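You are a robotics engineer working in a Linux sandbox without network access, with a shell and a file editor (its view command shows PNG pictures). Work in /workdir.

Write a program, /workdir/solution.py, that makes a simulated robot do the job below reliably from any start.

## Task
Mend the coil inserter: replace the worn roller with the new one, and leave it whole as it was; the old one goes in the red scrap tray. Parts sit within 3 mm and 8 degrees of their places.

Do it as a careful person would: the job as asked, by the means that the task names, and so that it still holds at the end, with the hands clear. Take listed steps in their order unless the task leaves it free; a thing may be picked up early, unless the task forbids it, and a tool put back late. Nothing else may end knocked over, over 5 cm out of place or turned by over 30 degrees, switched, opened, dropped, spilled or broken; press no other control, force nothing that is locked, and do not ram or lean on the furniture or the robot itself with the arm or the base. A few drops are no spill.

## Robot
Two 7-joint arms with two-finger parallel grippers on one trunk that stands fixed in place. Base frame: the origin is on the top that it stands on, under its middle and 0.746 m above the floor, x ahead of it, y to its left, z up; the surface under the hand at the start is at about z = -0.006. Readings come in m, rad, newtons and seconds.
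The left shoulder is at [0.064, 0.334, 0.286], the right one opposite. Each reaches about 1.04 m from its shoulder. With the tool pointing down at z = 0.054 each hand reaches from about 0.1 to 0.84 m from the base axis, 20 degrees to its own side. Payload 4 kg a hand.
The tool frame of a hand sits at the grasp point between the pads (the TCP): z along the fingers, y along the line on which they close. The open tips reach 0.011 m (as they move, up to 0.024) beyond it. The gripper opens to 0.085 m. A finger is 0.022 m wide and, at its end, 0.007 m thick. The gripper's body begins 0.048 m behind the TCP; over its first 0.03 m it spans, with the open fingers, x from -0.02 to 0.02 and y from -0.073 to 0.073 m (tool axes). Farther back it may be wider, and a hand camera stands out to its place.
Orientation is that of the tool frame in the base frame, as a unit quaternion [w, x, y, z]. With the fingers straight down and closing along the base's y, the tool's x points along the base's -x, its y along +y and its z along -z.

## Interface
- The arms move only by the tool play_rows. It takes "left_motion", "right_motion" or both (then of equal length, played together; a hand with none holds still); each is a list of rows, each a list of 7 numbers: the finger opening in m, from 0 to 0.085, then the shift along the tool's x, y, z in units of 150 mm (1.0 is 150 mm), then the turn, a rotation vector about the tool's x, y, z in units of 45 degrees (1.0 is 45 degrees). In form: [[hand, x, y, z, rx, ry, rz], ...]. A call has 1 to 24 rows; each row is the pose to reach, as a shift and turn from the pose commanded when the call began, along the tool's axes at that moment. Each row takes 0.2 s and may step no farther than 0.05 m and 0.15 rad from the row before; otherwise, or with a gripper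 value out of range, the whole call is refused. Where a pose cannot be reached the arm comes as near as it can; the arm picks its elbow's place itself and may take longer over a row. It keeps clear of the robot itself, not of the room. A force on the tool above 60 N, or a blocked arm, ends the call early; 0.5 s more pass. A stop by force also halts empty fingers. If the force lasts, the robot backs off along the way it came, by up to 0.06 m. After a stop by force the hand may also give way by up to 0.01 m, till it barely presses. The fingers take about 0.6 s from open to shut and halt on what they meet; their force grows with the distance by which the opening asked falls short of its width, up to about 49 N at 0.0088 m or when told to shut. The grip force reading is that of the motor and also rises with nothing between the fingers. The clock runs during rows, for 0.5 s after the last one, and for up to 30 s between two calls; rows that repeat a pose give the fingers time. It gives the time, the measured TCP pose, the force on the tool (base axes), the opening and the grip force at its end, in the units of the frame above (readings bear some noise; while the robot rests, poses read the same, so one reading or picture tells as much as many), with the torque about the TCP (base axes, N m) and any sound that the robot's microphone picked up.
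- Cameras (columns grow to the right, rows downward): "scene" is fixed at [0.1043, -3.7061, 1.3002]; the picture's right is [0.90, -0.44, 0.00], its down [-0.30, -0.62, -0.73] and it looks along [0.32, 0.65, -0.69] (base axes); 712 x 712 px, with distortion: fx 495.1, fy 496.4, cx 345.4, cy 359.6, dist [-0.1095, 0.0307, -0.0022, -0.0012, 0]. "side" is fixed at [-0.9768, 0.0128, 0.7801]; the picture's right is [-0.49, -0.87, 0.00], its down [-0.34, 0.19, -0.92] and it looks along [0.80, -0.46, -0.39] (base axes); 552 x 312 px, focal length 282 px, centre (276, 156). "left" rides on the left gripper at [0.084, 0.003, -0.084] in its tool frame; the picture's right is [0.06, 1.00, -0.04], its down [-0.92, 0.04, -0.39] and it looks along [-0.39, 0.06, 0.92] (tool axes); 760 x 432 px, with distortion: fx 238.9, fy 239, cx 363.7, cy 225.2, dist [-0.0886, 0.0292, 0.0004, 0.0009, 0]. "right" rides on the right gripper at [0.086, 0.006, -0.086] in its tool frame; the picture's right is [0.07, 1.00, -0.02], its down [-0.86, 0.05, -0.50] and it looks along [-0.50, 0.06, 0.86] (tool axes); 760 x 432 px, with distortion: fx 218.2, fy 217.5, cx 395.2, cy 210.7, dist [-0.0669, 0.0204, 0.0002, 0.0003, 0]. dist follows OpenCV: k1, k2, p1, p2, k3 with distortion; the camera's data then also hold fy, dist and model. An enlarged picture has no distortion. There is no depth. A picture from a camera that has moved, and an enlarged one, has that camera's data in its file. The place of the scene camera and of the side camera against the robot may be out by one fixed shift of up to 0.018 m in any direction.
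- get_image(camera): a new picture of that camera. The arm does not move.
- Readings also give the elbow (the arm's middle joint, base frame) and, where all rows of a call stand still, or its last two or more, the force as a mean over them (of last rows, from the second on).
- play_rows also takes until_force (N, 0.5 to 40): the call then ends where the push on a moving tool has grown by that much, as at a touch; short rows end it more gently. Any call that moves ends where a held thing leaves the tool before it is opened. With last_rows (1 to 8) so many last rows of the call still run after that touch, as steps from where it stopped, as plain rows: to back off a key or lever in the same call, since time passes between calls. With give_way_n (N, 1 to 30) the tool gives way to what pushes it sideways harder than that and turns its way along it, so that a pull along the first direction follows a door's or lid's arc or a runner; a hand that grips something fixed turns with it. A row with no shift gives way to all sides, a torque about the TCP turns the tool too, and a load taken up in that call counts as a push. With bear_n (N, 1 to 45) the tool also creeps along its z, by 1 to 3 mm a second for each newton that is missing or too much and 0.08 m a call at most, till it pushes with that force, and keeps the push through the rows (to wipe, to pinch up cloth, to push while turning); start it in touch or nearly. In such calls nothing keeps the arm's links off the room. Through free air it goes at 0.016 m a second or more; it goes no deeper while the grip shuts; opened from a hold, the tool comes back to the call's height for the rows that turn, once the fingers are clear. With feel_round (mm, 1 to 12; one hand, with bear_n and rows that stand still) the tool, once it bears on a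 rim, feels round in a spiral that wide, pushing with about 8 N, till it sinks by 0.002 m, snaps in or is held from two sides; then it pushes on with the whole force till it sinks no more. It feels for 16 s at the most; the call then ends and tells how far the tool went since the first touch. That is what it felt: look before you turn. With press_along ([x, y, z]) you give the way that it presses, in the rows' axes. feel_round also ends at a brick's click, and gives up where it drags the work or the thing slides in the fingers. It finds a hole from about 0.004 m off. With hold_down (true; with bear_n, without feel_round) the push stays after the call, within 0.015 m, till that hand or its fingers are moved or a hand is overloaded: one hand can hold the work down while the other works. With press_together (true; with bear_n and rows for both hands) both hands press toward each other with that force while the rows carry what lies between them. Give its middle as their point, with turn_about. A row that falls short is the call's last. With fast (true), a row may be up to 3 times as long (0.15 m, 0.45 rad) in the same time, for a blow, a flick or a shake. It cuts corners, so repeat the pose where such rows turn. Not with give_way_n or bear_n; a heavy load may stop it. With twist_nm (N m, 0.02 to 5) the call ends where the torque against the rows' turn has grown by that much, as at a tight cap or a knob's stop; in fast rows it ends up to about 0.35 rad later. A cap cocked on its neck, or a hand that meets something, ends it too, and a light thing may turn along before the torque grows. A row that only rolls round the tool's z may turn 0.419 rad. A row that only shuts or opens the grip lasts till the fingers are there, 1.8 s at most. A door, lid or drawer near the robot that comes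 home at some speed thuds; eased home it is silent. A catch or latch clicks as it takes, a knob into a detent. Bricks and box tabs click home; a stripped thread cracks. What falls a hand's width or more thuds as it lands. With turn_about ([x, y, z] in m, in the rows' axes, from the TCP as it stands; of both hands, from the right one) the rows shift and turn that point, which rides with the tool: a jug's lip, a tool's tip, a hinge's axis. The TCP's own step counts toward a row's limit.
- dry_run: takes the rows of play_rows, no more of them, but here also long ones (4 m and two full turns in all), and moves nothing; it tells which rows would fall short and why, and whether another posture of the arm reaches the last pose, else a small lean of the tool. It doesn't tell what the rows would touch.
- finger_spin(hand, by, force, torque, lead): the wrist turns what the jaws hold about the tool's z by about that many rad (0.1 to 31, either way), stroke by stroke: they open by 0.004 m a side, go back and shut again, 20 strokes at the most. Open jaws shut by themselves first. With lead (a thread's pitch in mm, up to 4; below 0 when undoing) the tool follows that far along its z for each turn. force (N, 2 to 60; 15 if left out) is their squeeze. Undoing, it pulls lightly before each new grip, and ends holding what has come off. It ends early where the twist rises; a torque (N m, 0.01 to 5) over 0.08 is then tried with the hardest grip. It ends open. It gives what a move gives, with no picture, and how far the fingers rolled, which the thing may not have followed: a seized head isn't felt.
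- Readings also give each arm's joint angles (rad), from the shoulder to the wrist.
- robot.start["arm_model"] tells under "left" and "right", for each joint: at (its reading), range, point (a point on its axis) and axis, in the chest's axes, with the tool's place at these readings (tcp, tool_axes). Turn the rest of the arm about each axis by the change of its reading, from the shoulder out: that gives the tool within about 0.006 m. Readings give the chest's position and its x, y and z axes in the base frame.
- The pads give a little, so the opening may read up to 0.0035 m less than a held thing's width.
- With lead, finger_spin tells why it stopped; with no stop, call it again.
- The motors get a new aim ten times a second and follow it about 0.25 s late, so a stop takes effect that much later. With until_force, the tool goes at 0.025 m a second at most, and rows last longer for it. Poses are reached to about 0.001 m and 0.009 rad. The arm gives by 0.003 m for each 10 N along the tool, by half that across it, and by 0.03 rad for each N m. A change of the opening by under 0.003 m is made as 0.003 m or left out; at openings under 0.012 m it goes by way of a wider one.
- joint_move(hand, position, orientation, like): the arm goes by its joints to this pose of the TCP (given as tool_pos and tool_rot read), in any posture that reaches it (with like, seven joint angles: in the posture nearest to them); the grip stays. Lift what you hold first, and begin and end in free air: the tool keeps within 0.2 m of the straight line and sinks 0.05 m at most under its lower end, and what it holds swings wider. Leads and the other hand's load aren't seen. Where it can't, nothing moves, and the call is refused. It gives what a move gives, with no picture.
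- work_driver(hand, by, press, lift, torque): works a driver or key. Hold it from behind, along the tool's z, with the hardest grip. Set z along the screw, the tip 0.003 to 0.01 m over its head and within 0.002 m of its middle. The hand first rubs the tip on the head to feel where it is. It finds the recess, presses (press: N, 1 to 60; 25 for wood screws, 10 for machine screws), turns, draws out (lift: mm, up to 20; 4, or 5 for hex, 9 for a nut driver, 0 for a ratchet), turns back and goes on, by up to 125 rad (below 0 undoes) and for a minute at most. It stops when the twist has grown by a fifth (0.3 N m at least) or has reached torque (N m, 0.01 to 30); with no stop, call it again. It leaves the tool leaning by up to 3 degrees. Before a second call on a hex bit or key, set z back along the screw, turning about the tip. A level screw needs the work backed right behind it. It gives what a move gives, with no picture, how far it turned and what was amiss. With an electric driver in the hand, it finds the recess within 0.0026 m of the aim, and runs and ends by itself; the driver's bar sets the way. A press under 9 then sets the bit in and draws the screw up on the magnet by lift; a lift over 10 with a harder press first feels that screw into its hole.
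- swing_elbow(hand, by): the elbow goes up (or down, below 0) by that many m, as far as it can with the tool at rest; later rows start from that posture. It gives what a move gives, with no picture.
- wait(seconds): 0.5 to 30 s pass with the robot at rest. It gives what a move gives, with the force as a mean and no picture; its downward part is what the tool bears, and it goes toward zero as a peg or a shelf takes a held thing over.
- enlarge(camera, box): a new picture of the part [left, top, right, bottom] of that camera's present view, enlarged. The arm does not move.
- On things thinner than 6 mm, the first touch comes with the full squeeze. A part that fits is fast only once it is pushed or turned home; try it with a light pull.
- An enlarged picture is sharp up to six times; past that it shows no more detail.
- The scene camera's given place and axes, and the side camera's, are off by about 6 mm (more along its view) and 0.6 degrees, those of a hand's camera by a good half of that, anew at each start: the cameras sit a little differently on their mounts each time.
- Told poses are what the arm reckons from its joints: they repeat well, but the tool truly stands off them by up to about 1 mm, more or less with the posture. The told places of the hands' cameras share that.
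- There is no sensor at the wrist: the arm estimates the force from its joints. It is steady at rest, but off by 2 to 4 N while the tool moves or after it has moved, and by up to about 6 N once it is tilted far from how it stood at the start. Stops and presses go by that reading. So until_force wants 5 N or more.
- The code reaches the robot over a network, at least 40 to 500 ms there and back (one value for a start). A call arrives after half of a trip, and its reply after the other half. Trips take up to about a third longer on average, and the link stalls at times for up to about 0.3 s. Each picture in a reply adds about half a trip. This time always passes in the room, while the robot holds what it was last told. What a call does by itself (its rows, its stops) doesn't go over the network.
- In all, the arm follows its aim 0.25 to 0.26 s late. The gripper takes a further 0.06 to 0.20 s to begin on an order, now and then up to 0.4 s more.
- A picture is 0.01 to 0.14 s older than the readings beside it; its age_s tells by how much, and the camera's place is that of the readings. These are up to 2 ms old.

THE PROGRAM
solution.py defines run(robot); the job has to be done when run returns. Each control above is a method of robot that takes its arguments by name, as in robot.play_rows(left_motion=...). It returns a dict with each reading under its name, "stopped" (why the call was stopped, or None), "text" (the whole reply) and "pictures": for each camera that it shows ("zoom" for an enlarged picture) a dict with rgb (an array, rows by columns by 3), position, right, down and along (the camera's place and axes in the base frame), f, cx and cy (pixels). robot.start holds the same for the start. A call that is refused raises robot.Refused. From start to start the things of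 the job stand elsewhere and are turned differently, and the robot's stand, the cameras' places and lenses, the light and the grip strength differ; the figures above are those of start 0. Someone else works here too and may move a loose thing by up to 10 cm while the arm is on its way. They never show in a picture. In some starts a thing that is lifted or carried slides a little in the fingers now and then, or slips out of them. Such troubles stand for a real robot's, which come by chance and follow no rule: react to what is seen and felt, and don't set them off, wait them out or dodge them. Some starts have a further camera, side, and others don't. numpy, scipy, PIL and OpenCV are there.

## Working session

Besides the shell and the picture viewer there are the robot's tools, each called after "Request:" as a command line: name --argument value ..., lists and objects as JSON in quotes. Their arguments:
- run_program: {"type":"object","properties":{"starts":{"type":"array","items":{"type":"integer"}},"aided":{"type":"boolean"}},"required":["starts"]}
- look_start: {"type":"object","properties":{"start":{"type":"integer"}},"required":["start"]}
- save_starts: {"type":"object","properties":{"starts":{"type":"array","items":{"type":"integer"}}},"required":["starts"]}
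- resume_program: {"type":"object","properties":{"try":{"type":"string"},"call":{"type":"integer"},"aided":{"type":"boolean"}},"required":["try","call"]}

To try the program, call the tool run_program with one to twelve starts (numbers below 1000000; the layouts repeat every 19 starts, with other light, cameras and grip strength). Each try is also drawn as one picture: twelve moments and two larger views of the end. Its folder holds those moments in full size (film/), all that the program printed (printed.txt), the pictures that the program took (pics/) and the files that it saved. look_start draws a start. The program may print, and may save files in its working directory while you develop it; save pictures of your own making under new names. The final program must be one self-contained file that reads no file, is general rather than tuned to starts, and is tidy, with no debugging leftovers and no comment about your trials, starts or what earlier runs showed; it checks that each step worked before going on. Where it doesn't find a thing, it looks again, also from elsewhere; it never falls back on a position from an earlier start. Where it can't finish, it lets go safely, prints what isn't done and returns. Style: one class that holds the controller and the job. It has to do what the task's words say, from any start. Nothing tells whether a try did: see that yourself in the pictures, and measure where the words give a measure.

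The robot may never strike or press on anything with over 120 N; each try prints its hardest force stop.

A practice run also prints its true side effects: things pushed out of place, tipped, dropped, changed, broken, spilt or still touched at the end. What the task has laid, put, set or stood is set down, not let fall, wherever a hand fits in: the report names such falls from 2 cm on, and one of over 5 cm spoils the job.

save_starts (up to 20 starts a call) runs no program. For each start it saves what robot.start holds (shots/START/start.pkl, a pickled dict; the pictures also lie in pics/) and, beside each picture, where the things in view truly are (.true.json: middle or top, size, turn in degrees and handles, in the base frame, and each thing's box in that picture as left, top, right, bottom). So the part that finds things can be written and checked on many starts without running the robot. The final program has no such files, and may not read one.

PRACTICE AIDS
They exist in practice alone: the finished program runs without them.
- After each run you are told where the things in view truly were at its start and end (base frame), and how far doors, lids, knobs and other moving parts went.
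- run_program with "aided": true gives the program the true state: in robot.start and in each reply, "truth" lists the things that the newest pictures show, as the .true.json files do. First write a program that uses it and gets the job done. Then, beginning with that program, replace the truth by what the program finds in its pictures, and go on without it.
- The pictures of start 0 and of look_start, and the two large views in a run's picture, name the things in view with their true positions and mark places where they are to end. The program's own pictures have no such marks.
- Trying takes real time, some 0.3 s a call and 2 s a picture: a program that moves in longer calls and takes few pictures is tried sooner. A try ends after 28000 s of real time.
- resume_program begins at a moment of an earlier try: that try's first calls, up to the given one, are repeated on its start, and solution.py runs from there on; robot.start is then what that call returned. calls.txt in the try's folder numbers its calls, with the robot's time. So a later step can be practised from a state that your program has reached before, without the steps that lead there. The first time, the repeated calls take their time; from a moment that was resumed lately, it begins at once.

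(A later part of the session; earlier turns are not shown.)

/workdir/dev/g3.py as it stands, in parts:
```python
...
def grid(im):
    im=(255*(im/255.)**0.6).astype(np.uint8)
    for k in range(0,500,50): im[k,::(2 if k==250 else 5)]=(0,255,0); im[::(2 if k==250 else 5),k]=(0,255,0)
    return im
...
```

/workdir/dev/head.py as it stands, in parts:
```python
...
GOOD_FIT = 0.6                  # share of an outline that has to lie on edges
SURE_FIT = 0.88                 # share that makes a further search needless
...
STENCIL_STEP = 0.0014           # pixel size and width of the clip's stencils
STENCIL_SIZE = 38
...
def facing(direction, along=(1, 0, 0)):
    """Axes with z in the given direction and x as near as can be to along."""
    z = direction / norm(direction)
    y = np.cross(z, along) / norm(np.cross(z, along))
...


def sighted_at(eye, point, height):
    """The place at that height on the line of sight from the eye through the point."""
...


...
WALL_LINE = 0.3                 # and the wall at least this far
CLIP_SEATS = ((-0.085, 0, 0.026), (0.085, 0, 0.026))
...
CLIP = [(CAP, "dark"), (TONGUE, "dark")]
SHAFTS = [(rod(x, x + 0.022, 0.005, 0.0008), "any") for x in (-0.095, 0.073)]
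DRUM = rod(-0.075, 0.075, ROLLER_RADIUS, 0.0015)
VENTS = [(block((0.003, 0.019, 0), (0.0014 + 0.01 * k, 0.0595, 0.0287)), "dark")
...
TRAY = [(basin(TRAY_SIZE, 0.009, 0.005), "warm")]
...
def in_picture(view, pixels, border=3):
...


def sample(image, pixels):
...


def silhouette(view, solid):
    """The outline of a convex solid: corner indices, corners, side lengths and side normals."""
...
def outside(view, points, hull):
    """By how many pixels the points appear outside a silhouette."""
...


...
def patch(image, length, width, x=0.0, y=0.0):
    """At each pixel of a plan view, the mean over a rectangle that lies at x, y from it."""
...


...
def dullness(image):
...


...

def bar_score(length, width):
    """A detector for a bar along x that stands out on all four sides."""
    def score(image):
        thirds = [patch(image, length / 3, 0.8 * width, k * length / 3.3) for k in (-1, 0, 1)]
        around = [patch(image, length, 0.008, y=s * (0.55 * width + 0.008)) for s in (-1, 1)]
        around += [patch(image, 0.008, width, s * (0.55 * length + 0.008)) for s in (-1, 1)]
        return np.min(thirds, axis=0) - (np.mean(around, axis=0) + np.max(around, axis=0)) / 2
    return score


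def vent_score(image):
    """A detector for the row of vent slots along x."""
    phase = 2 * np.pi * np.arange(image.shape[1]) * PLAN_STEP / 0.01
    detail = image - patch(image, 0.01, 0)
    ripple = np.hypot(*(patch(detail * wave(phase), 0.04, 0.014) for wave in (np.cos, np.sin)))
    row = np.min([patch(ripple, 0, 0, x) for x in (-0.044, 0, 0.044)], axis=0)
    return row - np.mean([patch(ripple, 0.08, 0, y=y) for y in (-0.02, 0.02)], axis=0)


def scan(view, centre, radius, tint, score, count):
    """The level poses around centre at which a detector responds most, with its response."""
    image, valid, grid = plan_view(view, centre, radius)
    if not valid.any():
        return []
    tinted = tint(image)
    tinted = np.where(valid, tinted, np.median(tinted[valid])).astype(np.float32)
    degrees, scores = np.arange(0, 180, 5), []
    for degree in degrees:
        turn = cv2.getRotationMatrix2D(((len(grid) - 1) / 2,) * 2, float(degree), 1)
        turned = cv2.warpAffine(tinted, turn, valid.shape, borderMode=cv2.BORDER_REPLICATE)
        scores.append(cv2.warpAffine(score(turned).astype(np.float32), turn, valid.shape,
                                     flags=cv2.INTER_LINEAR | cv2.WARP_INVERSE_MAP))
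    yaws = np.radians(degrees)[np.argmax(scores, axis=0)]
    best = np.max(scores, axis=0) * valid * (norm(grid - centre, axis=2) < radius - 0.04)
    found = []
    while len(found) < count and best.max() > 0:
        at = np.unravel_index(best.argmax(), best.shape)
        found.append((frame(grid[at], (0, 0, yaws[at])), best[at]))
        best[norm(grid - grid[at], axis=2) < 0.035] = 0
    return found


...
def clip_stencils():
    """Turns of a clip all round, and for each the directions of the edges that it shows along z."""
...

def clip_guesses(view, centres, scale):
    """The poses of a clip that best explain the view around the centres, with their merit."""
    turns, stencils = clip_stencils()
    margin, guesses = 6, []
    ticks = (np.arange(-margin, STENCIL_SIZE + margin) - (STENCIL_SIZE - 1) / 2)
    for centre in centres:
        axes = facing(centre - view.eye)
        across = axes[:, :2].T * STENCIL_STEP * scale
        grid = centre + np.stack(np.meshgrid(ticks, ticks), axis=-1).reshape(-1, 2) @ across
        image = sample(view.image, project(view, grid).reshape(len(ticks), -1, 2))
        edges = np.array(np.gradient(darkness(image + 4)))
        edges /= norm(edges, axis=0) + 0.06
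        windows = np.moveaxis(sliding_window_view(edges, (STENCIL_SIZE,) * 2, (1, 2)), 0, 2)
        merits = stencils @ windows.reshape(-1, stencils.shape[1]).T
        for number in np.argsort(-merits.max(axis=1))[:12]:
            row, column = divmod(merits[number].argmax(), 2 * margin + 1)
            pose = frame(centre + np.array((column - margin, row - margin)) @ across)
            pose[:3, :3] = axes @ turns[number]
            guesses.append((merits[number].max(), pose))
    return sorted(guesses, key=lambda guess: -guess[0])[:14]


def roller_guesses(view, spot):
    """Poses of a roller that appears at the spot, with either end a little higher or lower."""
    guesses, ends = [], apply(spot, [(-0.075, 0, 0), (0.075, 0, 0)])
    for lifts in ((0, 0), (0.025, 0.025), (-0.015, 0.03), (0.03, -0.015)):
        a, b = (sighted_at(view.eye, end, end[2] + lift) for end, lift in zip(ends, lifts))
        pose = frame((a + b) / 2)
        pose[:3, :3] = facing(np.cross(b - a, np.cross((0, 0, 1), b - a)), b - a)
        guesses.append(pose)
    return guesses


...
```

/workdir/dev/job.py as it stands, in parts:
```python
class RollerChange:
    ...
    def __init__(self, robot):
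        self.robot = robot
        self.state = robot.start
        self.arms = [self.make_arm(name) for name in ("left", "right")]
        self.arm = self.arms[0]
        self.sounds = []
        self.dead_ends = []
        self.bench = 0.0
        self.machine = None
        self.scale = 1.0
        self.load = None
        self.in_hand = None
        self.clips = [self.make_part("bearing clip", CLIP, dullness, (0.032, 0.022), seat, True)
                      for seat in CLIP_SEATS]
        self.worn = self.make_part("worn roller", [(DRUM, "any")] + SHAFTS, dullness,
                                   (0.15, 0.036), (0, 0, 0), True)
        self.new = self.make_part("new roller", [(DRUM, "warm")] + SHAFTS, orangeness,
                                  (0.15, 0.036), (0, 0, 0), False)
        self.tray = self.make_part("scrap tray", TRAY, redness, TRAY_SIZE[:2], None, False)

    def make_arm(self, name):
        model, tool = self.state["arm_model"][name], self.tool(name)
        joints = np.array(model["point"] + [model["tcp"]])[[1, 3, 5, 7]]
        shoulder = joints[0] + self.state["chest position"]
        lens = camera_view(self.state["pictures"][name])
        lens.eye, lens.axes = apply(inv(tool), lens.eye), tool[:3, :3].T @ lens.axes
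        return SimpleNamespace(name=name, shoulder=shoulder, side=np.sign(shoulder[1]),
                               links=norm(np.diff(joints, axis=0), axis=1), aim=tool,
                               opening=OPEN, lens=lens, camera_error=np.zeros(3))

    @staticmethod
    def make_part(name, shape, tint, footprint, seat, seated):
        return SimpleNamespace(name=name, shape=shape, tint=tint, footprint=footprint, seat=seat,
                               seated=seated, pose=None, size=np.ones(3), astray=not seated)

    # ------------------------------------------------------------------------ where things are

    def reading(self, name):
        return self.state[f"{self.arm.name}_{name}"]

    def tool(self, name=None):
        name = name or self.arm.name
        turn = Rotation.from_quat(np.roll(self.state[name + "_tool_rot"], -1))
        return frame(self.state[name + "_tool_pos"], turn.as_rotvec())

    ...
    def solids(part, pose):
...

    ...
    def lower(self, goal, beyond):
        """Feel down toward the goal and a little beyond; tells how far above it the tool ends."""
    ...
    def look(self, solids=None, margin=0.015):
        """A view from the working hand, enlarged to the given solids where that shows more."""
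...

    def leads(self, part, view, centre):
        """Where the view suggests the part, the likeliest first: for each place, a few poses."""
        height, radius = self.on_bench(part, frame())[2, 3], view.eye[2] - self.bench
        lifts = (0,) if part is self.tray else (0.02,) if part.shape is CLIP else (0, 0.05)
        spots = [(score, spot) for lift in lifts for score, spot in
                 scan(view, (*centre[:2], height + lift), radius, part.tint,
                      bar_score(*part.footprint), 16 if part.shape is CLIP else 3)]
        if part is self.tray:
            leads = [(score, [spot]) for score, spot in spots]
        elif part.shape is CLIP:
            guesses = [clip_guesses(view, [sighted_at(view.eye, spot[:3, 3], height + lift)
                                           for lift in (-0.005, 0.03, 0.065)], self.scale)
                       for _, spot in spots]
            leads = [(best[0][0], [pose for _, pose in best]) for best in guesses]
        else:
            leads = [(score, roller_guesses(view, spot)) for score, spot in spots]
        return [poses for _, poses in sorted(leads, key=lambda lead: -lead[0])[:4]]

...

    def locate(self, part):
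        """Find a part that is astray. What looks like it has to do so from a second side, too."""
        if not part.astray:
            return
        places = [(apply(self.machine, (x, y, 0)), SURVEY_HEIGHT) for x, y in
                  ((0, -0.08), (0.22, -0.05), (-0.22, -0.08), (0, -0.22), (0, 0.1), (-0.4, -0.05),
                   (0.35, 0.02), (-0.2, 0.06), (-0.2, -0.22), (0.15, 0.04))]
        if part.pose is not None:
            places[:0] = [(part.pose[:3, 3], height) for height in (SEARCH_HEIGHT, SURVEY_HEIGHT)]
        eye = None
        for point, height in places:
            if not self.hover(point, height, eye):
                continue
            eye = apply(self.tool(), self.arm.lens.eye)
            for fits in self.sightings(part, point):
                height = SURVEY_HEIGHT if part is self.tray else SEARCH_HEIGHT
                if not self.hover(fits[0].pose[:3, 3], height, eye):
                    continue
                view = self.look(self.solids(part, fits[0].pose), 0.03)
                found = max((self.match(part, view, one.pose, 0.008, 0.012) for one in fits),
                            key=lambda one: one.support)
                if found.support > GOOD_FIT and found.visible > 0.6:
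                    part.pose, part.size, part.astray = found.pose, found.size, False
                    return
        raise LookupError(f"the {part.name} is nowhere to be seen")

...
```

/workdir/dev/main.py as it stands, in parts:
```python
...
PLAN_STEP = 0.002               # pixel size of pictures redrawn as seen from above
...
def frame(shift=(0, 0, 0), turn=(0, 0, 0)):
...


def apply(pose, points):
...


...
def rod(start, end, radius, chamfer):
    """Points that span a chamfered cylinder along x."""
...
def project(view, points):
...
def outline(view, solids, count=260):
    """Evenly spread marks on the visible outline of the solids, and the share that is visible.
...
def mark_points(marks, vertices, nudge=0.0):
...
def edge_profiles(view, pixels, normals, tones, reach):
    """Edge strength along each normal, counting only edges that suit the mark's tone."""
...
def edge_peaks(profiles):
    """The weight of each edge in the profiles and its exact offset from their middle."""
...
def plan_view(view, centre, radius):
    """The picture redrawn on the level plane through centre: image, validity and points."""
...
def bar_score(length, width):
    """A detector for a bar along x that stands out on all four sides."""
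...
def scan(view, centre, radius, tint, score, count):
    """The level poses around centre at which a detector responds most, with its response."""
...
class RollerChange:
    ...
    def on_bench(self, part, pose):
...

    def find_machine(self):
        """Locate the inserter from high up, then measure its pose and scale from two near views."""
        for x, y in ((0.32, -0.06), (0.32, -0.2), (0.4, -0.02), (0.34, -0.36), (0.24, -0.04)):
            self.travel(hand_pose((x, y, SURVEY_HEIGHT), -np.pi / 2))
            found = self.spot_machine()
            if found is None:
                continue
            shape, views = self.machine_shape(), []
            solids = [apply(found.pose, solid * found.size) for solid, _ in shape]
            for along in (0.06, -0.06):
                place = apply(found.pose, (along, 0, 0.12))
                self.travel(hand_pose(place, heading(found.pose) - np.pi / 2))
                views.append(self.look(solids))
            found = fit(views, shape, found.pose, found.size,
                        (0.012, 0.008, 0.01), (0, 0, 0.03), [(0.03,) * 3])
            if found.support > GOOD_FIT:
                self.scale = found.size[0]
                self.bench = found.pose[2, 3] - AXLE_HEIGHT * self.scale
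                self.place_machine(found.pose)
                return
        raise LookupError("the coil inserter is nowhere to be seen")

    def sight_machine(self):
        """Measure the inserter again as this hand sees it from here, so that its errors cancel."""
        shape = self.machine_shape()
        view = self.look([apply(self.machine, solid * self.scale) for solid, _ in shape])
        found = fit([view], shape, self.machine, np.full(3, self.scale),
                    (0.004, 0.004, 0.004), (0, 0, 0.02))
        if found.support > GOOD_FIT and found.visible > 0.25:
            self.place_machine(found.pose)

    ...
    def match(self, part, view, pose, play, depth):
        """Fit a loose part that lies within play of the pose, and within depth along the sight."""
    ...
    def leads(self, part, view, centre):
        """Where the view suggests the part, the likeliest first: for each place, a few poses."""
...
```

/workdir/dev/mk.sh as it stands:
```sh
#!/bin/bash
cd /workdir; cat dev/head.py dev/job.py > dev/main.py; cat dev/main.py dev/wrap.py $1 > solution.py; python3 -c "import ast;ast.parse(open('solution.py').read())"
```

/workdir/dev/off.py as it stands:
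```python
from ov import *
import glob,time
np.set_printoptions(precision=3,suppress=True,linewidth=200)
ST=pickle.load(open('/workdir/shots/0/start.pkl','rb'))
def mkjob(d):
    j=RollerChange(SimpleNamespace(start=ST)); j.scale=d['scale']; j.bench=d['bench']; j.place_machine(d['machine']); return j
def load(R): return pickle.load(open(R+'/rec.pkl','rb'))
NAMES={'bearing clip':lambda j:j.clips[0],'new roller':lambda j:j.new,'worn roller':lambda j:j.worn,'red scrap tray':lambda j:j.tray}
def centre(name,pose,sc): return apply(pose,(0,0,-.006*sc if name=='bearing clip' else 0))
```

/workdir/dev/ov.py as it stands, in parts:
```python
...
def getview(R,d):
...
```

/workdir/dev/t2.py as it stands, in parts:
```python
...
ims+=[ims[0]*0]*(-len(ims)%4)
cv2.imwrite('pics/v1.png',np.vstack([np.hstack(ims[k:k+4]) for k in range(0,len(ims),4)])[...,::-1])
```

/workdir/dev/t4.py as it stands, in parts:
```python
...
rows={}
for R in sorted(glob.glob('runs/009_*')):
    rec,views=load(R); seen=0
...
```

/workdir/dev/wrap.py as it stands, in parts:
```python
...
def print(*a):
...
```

```bash
cd /workdir && cat > dev/t5.py <<'E'
from off import *
from scipy.optimize import least_squares
A=[];B=[]
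for R in sorted(glob.glob('runs/00[89]_*')):
    rec,views=load(R)
    T=[t for r in rec for t in r['truth'] or [] if t['name']=='worn roller'][0]; sc=max(T['size'])/.19
    st=[t['centre'][2] for r in rec for t in r['truth'] or [] if t['name']=='bearing clip' and t['centre'][2]<.02 and t['tilt']==0][0]
    fm=[r for r in rec if r['where'].endswith('find_machine')][0]
    e=[r['res']['pose'][2,3]-T['centre'][2] for r in rec if r['where'].endswith('sight_machine')]
    A.append([(T['centre'][2]-st)/sc*1e3+14,(fm['res']['pose'][2,3]-T['centre'][2])*1e3,np.mean(e)*1e3,(fm['res']['size'][0]/sc-1)*100])
print('axle height, z err find, z err sight, scale err %',np.mean(A,0),np.std(A,0))
def shape(p):
    L,r,c,S,s,cs=p*1e-3
    return [rod(-L,L,r,c),rod(-S,-.073,s,cs),rod(.073,S,s,cs)]
for name,tone in (('new roller','warm'),('worn roller','any')):
  p=np.array([75,18,1.5,95,5,.8]); items=[]; tones=np.array([tone,'any','any'])
  for R in sorted(glob.glob('runs/009_*')):
    rec,views=load(R)
    for r in rec:
        if r['name']==name and 'sight' in r['where'] and 'check' not in r['where'] and r['res']['support']>.6: items.append([getview(R,r['views'][0]),r['res']['pose'],r['size']])
  for it in range(5):
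    obs=[]
    for v,pose,size in items:
        S=[apply(pose,s*size) for s in shape(p)]; m,_=outline(v,S,400); V=np.concatenate(S)
        px=project(v,mark_points(m,V)); sd=project(v,mark_points(m,V,.01))-px; nn=sd[:,::-1]*(1,-1)/norm(sd,axis=1)[:,None]
        w,o=edge_peaks(edge_profiles(v,px,nn,tones[m[:,0].astype(int)],6)); k=(w*np.exp(-(o/6)**2)).argmax(1); i=np.arange(len(m))
        obs.append((m,px+nn*o[i,k][:,None],nn,w[i,k]))
    def res(x):
        out=[]
        for j,(I,(m,t,nn,w)) in enumerate(zip(items,obs)):
            d=x[6+5*j:11+5*j]; P=I[1]@frame(d[:3]*1e-3,(0,d[3]*.01,d[4]*.01))
            out.append(((project(I[0],mark_points(m,apply(P,np.concatenate(shape(x[:6]))*I[2])))-t)*nn).sum(1)*w); I[3:]=[P]
        return np.r_[np.concatenate(out),100*(x[0]-75)]
    s=least_squares(res,np.r_[p,np.zeros(5*len(items))],loss='soft_l1',f_scale=.3,max_nfev=12); res(s.x); p=s.x[:6]
    for I in items: I[1]=I.pop()
  print(name,len(items),p.round(2),np.median(abs(s.fun)).round(3))
E
python3 dev/t5.py
```

```text
axle height, z err find, z err sight, scale err % [66.11   1.452  1.066 -0.105] [0.386 0.553 0.595 0.146]
new roller 21 [75.   18.    1.82 94.64  4.81  0.21] 0.121
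worn roller 14 [75.   17.88  1.78 94.58  4.08 -0.72] 0.283
```

```bash
cd /workdir && python3 - <<'E'
s=open('dev/head.py').read()
s=s.replace('SHAFTS = [(rod(x, x + 0.022, 0.005, 0.0008), "any") for x in (-0.095, 0.073)]','SHAFTS = [(rod(x, x + 0.0218, 0.0049, 0.0003), "any") for x in (-0.0948, 0.073)]')
s=s.replace('ROLLER_RADIUS, 0.0015)','ROLLER_RADIUS, 0.0018)')
s=s.replace("found.append((frame(grid[at], (0, 0, yaws[at])), best[at]))","found.append((best[at], frame(grid[at], (0, 0, yaws[at]))))")
s=s.replace('"""The level poses around centre at which a detector responds most, with its response."""','"""The strongest responses of a detector around centre, each with its level pose."""')
open('dev/head.py','w').write(s)
E
dev/mk.sh; cat > dev/t6.py <<'E'
from off import *
names=sys.argv[1].split(','); per=int(sys.argv[2]); st={}
for R in sum((sorted(glob.glob(a)) for a in sys.argv[3:]),[]):
    rec,views=load(R)
    L=[(n,d) for n,d in views.items() if d['machine'] is not None and d['view']['focal'][0]<400 and np.any(d['view']['dist']) and d['tool'][2,3]>.2]
    for n,d in [L[i] for i in sorted(set(np.linspace(0,len(L)-1,per).astype(int)))]:
        j=mkjob(d); v=getview(R,d['view'])
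        for name in NAMES:
            if name[0] not in names: continue
            ts=[t for t in d['truth'] if t['name']==name and t['centre'][2]<.1 and in_picture(v,project(v,np.array([t['centre']])),40)[0] and norm(t['centre'][:2]-d['tool'][:2,3])<.75*d['tool'][2,3] and all(outside(v,np.array([t['centre']]),silhouette(v,c))[0]>15 for c in v.covers)]
            if not ts: continue
            part=NAMES[name](j); t0=time.time(); leads=j.leads(part,v,d['tool'][:3,3]); t1=time.time()-t0
            for t in ts:
                c=np.array(t['centre']); rank=[k for k,l in enumerate(leads) if norm(sighted_at(v.eye,l[0][:3,3],c[2])-c)<.03]
                msg=''
                if rank:
                    f=max((j.match(part,v,p,.003 if name[0]=='b' else .012,.02) for p in leads[rank[0]]),key=lambda f:f.support)
                    e=(centre(name,f.pose,j.scale)-c)*1e3; msg='sup %.2f vis %.2f err %s tilt %.0f/%d'%(f.support,f.visible,e.round(0),np.degrees(np.arccos(min(1,f.pose[2,2]))),t['tilt'])
                st.setdefault((name,c[2]>.04),[]).append(rank[0] if rank else -1)
                if c[2]<.04 and (not rank or f.support<.75 or norm(e)>12): print(R[5:],n,name,c,rank,msg,'%.1fs'%t1)
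for k,v in st.items(): print(k,v)
E
python3 dev/t6.py b,n,r,w 3 'runs/007*' 'runs/009*'
```

```text
007_start1 27 bearing clip [ 0.227 -0.046  0.009] [1] sup 0.97 vis 1.00 err [-3. -6. 17.] tilt 148/0 1.3s
007_start1 27 worn roller [ 0.278 -0.343  0.016] []  0.8s
007_start1 27 red scrap tray [ 0.268 -0.338  0.008] []  0.4s
007_start1 33 worn roller [ 0.278 -0.343  0.016] []  0.9s
009_start10 18 bearing clip [ 0.173 -0.098  0.007] [0] sup 0.98 vis 1.00 err [-8.  3. 28.] tilt 146/0 1.1s
009_start11 16 bearing clip [ 0.222 -0.115  0.008] [0] sup 1.00 vis 1.00 err [-8.  6. 41.] tilt 58/0 1.3s
009_start12 16 bearing clip [ 0.23  -0.06   0.013] [0] sup 0.98 vis 1.00 err [-0. -1. 40.] tilt 139/0 1.3s
009_start3 31 bearing clip [0.241 0.029 0.011] []  1.3s
009_start3 31 bearing clip [ 0.21  -0.135  0.011] [2] sup 1.00 vis 1.00 err [ 7. 22. 37.] tilt 24/0 1.3s
009_start3 39 bearing clip [ 0.21  -0.135  0.011] [0] sup 1.00 vis 1.00 err [12. -9. 47.] tilt 73/0 1.3s
009_start3 39 worn roller [ 0.282 -0.337  0.019] [1, 3] sup 0.74 vis 1.00 err [-3. -3. 84.] tilt 8/13 0.8s
009_start4 16 bearing clip [0.156 0.041 0.01 ] [1] sup 1.00 vis 1.00 err [-2. -4. 39.] tilt 54/0 1.3s
009_start4 16 bearing clip [ 0.256 -0.149  0.01 ] [0] sup 1.00 vis 1.00 err [-4. 16. 42.] tilt 40/0 1.3s
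009_start4 17 bearing clip [ 0.256 -0.149  0.01 ] [0] sup 0.98 vis 1.00 err [ 5. -6. 41.] tilt 53/0 1.3s
009_start7 16 bearing clip [ 0.239 -0.146  0.009] [0] sup 0.98 vis 1.00 err [ 6. 13. 43.] tilt 52/0 1.2s
009_start9 19 bearing clip [0.235 0.006 0.01 ] []  1.2s
009_start9 19 bearing clip [ 0.265 -0.14   0.01 ] [0] sup 0.98 vis 1.00 err [ 1. 11. 38.] tilt 54/0 1.2s
009_start9 19 new roller [0.287 0.124 0.02 ] [0, 1] sup 0.78 vis 1.00 err [ 0. -4. 24.] tilt 19/1 0.7s
('bearing clip', np.True_) [2, 0, 1, 0, 0, 2, 0, 2, 0, 1, 0, 0, 1, 1, 0, 1, 0, 0, 2]
('worn roller', np.True_) [-1, 1, 3, 2, 3, -1, -1, -1, -1, -1, -1, -1, -1, -1, -1]
('red scrap tray', np.False_) [0, -1, 1, 0, 0, 0, 0, 0, 0, 0, 0, 0, 0, 0, 0, 0, 0, 0, 0]
('bearing clip', np.False_) [1, 0, 0, 0, 2, 0, 0, 1, -1, 2, 0, 1, 0, 0, 1, 0, -1, 0]
('worn roller', np.False_) [-1, -1, 1]
('new roller', np.False_) [0, 0, 0, 0, 0, 0, 0, 0, 0, 0]
('new roller', np.True_) [0, 0]
```

```bash
cd /workdir && cat > dev/t7.py <<'E'
from off import *
ims=[]
for a in sys.argv[1:]:
    R,n,k=a.split(':'); R='runs/'+R; rec,views=load(R); d=views[int(n)]; j=mkjob(d); v=getview(R,d['view'])
    name=[x for x in NAMES if x[0]==k][0]; part=NAMES[name](j); h=j.on_bench(part,frame())[2,3]+(.02 if k=='b' else 0); c=(*d['tool'][:2,3],h); rad=v.eye[2]-j.bench
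    im,valid,grid=plan_view(v,c,rad); t=part.tint(im); t=np.clip((t-np.median(t[valid]))*160+100,0,255)*valid
    o=np.dstack([t]*3).astype(np.uint8)
    for i,(s,p) in enumerate(scan(v,c,rad,part.tint,bar_score(*part.footprint),16 if k=='b' else 4)):
        q=tuple(((p[:2,3]-grid[0,0,:2])/PLAN_STEP).astype(int).tolist()); cv2.circle(o,q,3,(255,0,0),-1); cv2.putText(o,'%d'%(s*100),q,0,.35,(255,255,0),1)
    ims.append(np.vstack([cv2.resize(x,(375,375),interpolation=cv2.INTER_AREA) for x in (np.clip(im*valid[...,None],0,255).astype(np.uint8),o)]))
cv2.imwrite('pics/v1.png',np.hstack(ims)[...,::-1])
E
python3 dev/t7.py 007_start1:27:r 007_start1:33:w 009_start3:31:b 009_start9:19:b
```

```text
(no output)
```

View /workdir/pics/v1.png

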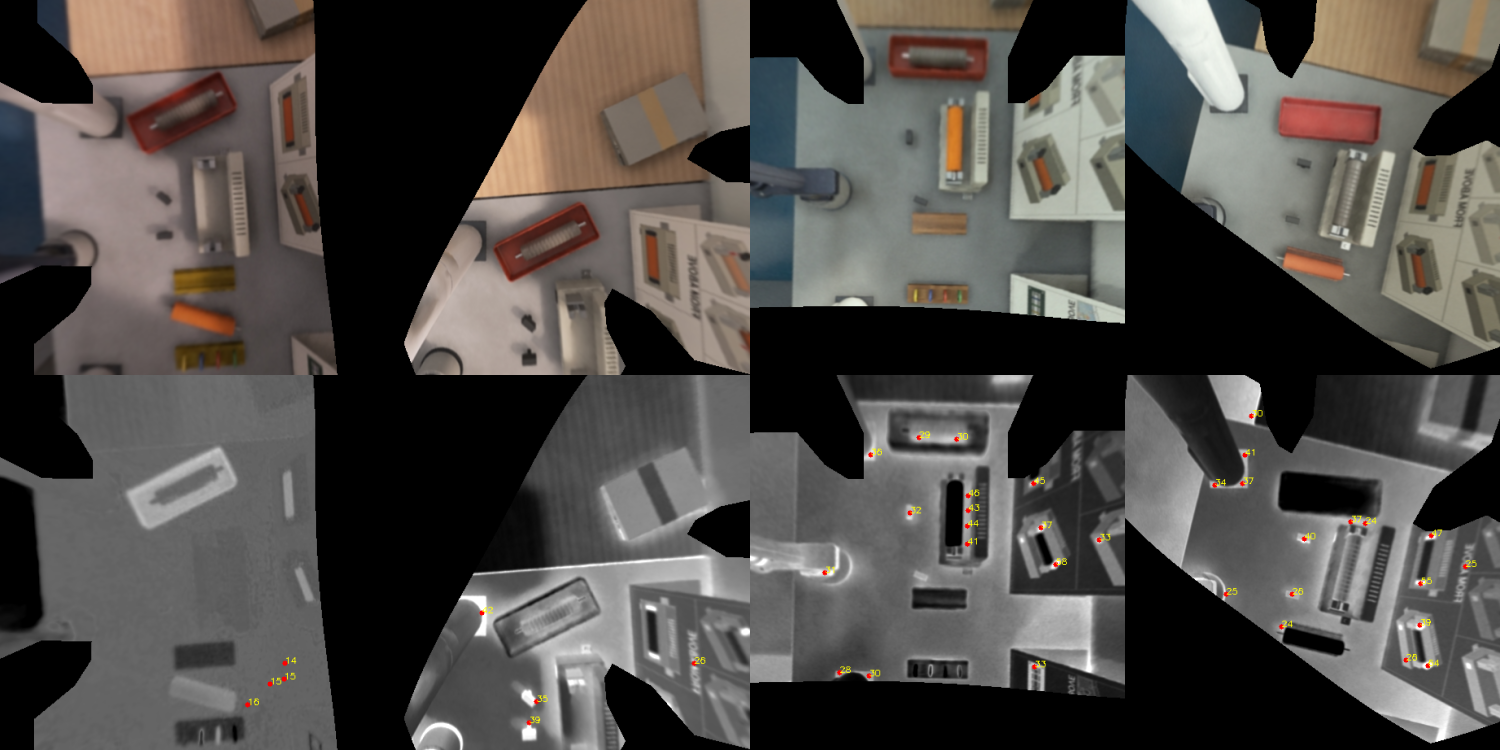

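```bash
cd /workdir && cat > dev/ed.py <<'E'
class F:
    def __init__(f,p): f.p='/workdir/dev/'+p; f.s=open(f.p).read()
    def rep(f,a,b,n=1):
        assert f.s.count(a)==n,(f.s.count(a),a); f.s=f.s.replace(a,b); open(f.p,'w').write(f.s)
    def between(f,a,b,new):
        i=f.s.index(a); j=f.s.index(b,i); f.s=f.s[:i]+new+f.s[j:]; open(f.p,'w').write(f.s)
H=F('head.py'); J=F('job.py'); W=F('wrap.py')
E
cd dev && python3 - <<'E'
from ed import *
H.between('def bar_score(','def vent_score','''def bar_score(length, width, slack, tone):
    """A detector for a bar along x with an edge on all four sides, each within slack."""
    band = 2 * round(slack / PLAN_STEP) + 1

    def score(image):
        dy, dx = np.gradient(image)
        unit, edges = np.hypot(dx, dy) + 0.02, []
        for side in (-1, 1):
            fall_x, fall_y = np.abs((dx, dy)) if tone == "any" else (-side * dx, -side * dy)
            flank = patch((fall_y - np.abs(dx) / 2) / unit, 0.7 * length, 0, y=side * width / 2)
            end = patch((fall_x - np.abs(dy) / 2) / unit, 0, 0.6 * width, x=side * length / 2)
            edges += [cv2.dilate(flank, np.ones((band, 1))), cv2.dilate(end, np.ones((1, band)))]
        return np.mean(edges, axis=0) + np.minimum(edges[0], edges[2])
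    return score


''')
H.rep("degrees, scores = np.arange(0, 180, 5), []","degrees, scores = np.arange(0, 180, 4), []")
H.between('def clip_guesses(','def roller_guesses','''def clip_guesses(view, centres, scale):
    """The poses of a clip that best explain the view around the centres, with their merit."""
    turns, stencils = clip_stencils()
    margin, guesses = 5, []
    width = STENCIL_SIZE + 2 * margin
    ticks = (np.arange(3 * width) + 0.5) / 3 - width / 2
    for centre in centres:
        axes = facing(centre - view.eye)
        across = axes[:, :2].T * STENCIL_STEP * scale
        grid = centre + np.stack(np.meshgrid(ticks, ticks), axis=-1).reshape(-1, 2) @ across
        image = sample(view.image, project(view, grid).reshape(len(ticks), -1, 2))
        image = cv2.resize(image, (width, width), interpolation=cv2.INTER_AREA)
        edges = np.array(np.gradient(dullness(image + 4)))
        edges /= norm(edges, axis=0) + 0.06
        windows = np.moveaxis(sliding_window_view(edges, (STENCIL_SIZE,) * 2, (1, 2)), 0, 2)
        merits = stencils @ windows.reshape(-1, stencils.shape[1]).T
        for number in np.argsort(-merits.max(axis=1))[:12]:
            row, column = divmod(merits[number].argmax(), 2 * margin + 1)
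            pose = frame(centre + np.array((column - margin, row - margin)) @ across)
            pose[:3, :3] = axes @ turns[number]
            guesses.append((merits[number].max(), pose))
    return sorted(guesses, key=lambda guess: -guess[0])[:24]


''')
H.rep('''"""Poses of a roller that appears at the spot, with either end a little higher or lower."""''','''"""Poses of a roller that appears at the spot, with its ends a little higher or lower."""''')
J.between('        self.clips = [self.make_part','    def make_arm','''        self.clips = [self.make_part("bearing clip", CLIP, dullness, (0.038, 0.023), seat, True)
                      for seat in CLIP_SEATS]
        self.worn = self.make_part("worn roller", [(DRUM, "any")] + SHAFTS, dullness,
                                   (0.155, 0.038), (0, 0, 0), True)
        self.new = self.make_part("new roller", [(DRUM, "warm")] + SHAFTS, orangeness,
                                  (0.155, 0.038), (0, 0, 0), False)
        self.tray = self.make_part("scrap tray", TRAY, redness, (0.245, 0.095), None, False)

''')
J.between('''    @staticmethod
    def make_part''','    # ------------------------------------------------------------------------ where','''    @staticmethod
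    def make_part(name, shape, tint, footprint, seat, seated):
        detector = bar_score(*footprint, max(0.006, footprint[1] / 8), shape[0][1])
        return SimpleNamespace(name=name, shape=shape, tint=tint, detector=detector, seat=seat,
                               seated=seated, pose=None, size=np.ones(3), astray=not seated)

''')
J.between('    def leads(','    def locate(','''    def clip_poses(self, view, spot, heights):
        centres = [sighted_at(view.eye, spot[:3, 3], self.bench + height) for height in heights]
        return clip_guesses(view, centres, self.scale)

    def leads(self, part, view, centre):
        """Poses at which the view suggests the part, the likeliest first."""
        height, radius = self.on_bench(part, frame())[2, 3], view.eye[2] - self.bench
        lifts = (0, 0.055) if part is self.worn or part is self.new else (0,)
        leads = [(score, spot) for lift in lifts for score, spot in
                 scan(view, (*centre[:2], height + lift), radius, part.tint, part.detector, 24)
                 if apply(inv(self.machine), spot[:3, 3])[1] < WALL_LINE - 0.07]
        if part.shape is CLIP:
            leads = [self.clip_poses(view, spot, (0.012, 0.06))[0] for _, spot in leads]
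        return [spot for _, spot in sorted(leads, key=lambda lead: -lead[0])[:5]]

    def examine(self, part, view, spot):
        """Fits of the part to what the view shows at a spot, the best first."""
        if part.shape is CLIP:
            guesses = self.clip_poses(view, spot, (0.01, 0.025, 0.05, 0.075, 0.1))
            fits = [self.match(part, view, pose, 0.002, 0.016) for _, pose in guesses]
        else:
            guesses = [spot] if part is self.tray else roller_guesses(view, spot)
            fits = [self.match(part, view, pose, 0.012, 0.02) for pose in guesses]
        return sorted((one for one in fits if one.visible > 0.5), key=lambda one: -one.support)

    def sightings(self, part, point):
        """Look for the part around a point: for each thing that could be it, the good fits."""
        twins = [clip.pose for clip in self.clips
                 if part.shape is CLIP and clip is not part and not clip.astray]
        sightings = []
        for spot in self.leads(part, self.look(), point):
            view = self.look(self.solids(part, spot), 0.025)
            fits = self.examine(part, view, spot)[:10]
            if fits and fits[0].support > GOOD_FIT and not any(
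                    norm(sighted_at(view.eye, fits[0].pose[:3, 3], twin[2, 3]) - twin[:3, 3]) < 0.012
                    for twin in twins):
                sightings.append(fits)
                if fits[0].support > SURE_FIT:
                    break
        return sorted(sightings, key=lambda fits: -fits[0].support)

''')
E
cd ..; dev/mk.sh; python3 - <<'E'
s=open('/workdir/dev/t6.py').read()
s=s.replace("l[0][:3,3]","l[:3,3]").replace("f=max((j.match(part,v,p,.003 if name[0]=='b' else .012,.02) for p in leads[rank[0]]),key=lambda f:f.support)","f=(j.examine(part,v,leads[rank[0]]) or [SimpleNamespace(support=0,visible=0,pose=frame())])[0]").replace("                if rank:\n","                if rank and name[0]!='b':\n").replace("(not rank or f.support<.75 or norm(e)>12)","(not rank or msg and (f.support<.75 or norm(e)>12))")
open('/workdir/dev/t6.py','w').write(s)
E
python3 dev/t6.py b,n,r,w 3 'runs/007*' 'runs/009*'
```

```text
007_start1 27 worn roller [ 0.278 -0.343  0.016] []  1.4s
007_start1 33 worn roller [ 0.278 -0.343  0.016] [4] sup 0.68 vis 1.00 err [  9. -18.  61.] tilt 15/11 1.4s
009_start3 31 bearing clip [0.241 0.029 0.011] []  1.3s
009_start3 39 worn roller [ 0.282 -0.337  0.019] []  1.3s
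009_start9 19 new roller [0.287 0.124 0.02 ] [0, 1, 3] sup 0.77 vis 1.00 err [ 1. -4. 23.] tilt 19/1 1.3s
('bearing clip', np.True_) [2, 0, 1, 0, 0, 3, 1, 1, 2, 1, 0, 1, 2, 1, 0, 0, 1, 0, 1]
('worn roller', np.True_) [-1, 1, 1, 3, 1, -1, -1, -1, -1, -1, -1, -1, -1, -1, -1]
('red scrap tray', np.False_) [0, 0, 0, 0, 0, 0, 0, 0, 0, 0, 0, 0, 0, 0, 0, 0, 0, 0, 0]
('bearing clip', np.False_) [1, 0, 0, 0, 1, 0, 0, 1, -1, 3, 2, 0, 1, 0, 2, 0, 4, 0]
('worn roller', np.False_) [-1, 4, -1]
('new roller', np.False_) [0, 0, 0, 0, 0, 0, 0, 0, 0, 0]
('new roller', np.True_) [0, 0]
```

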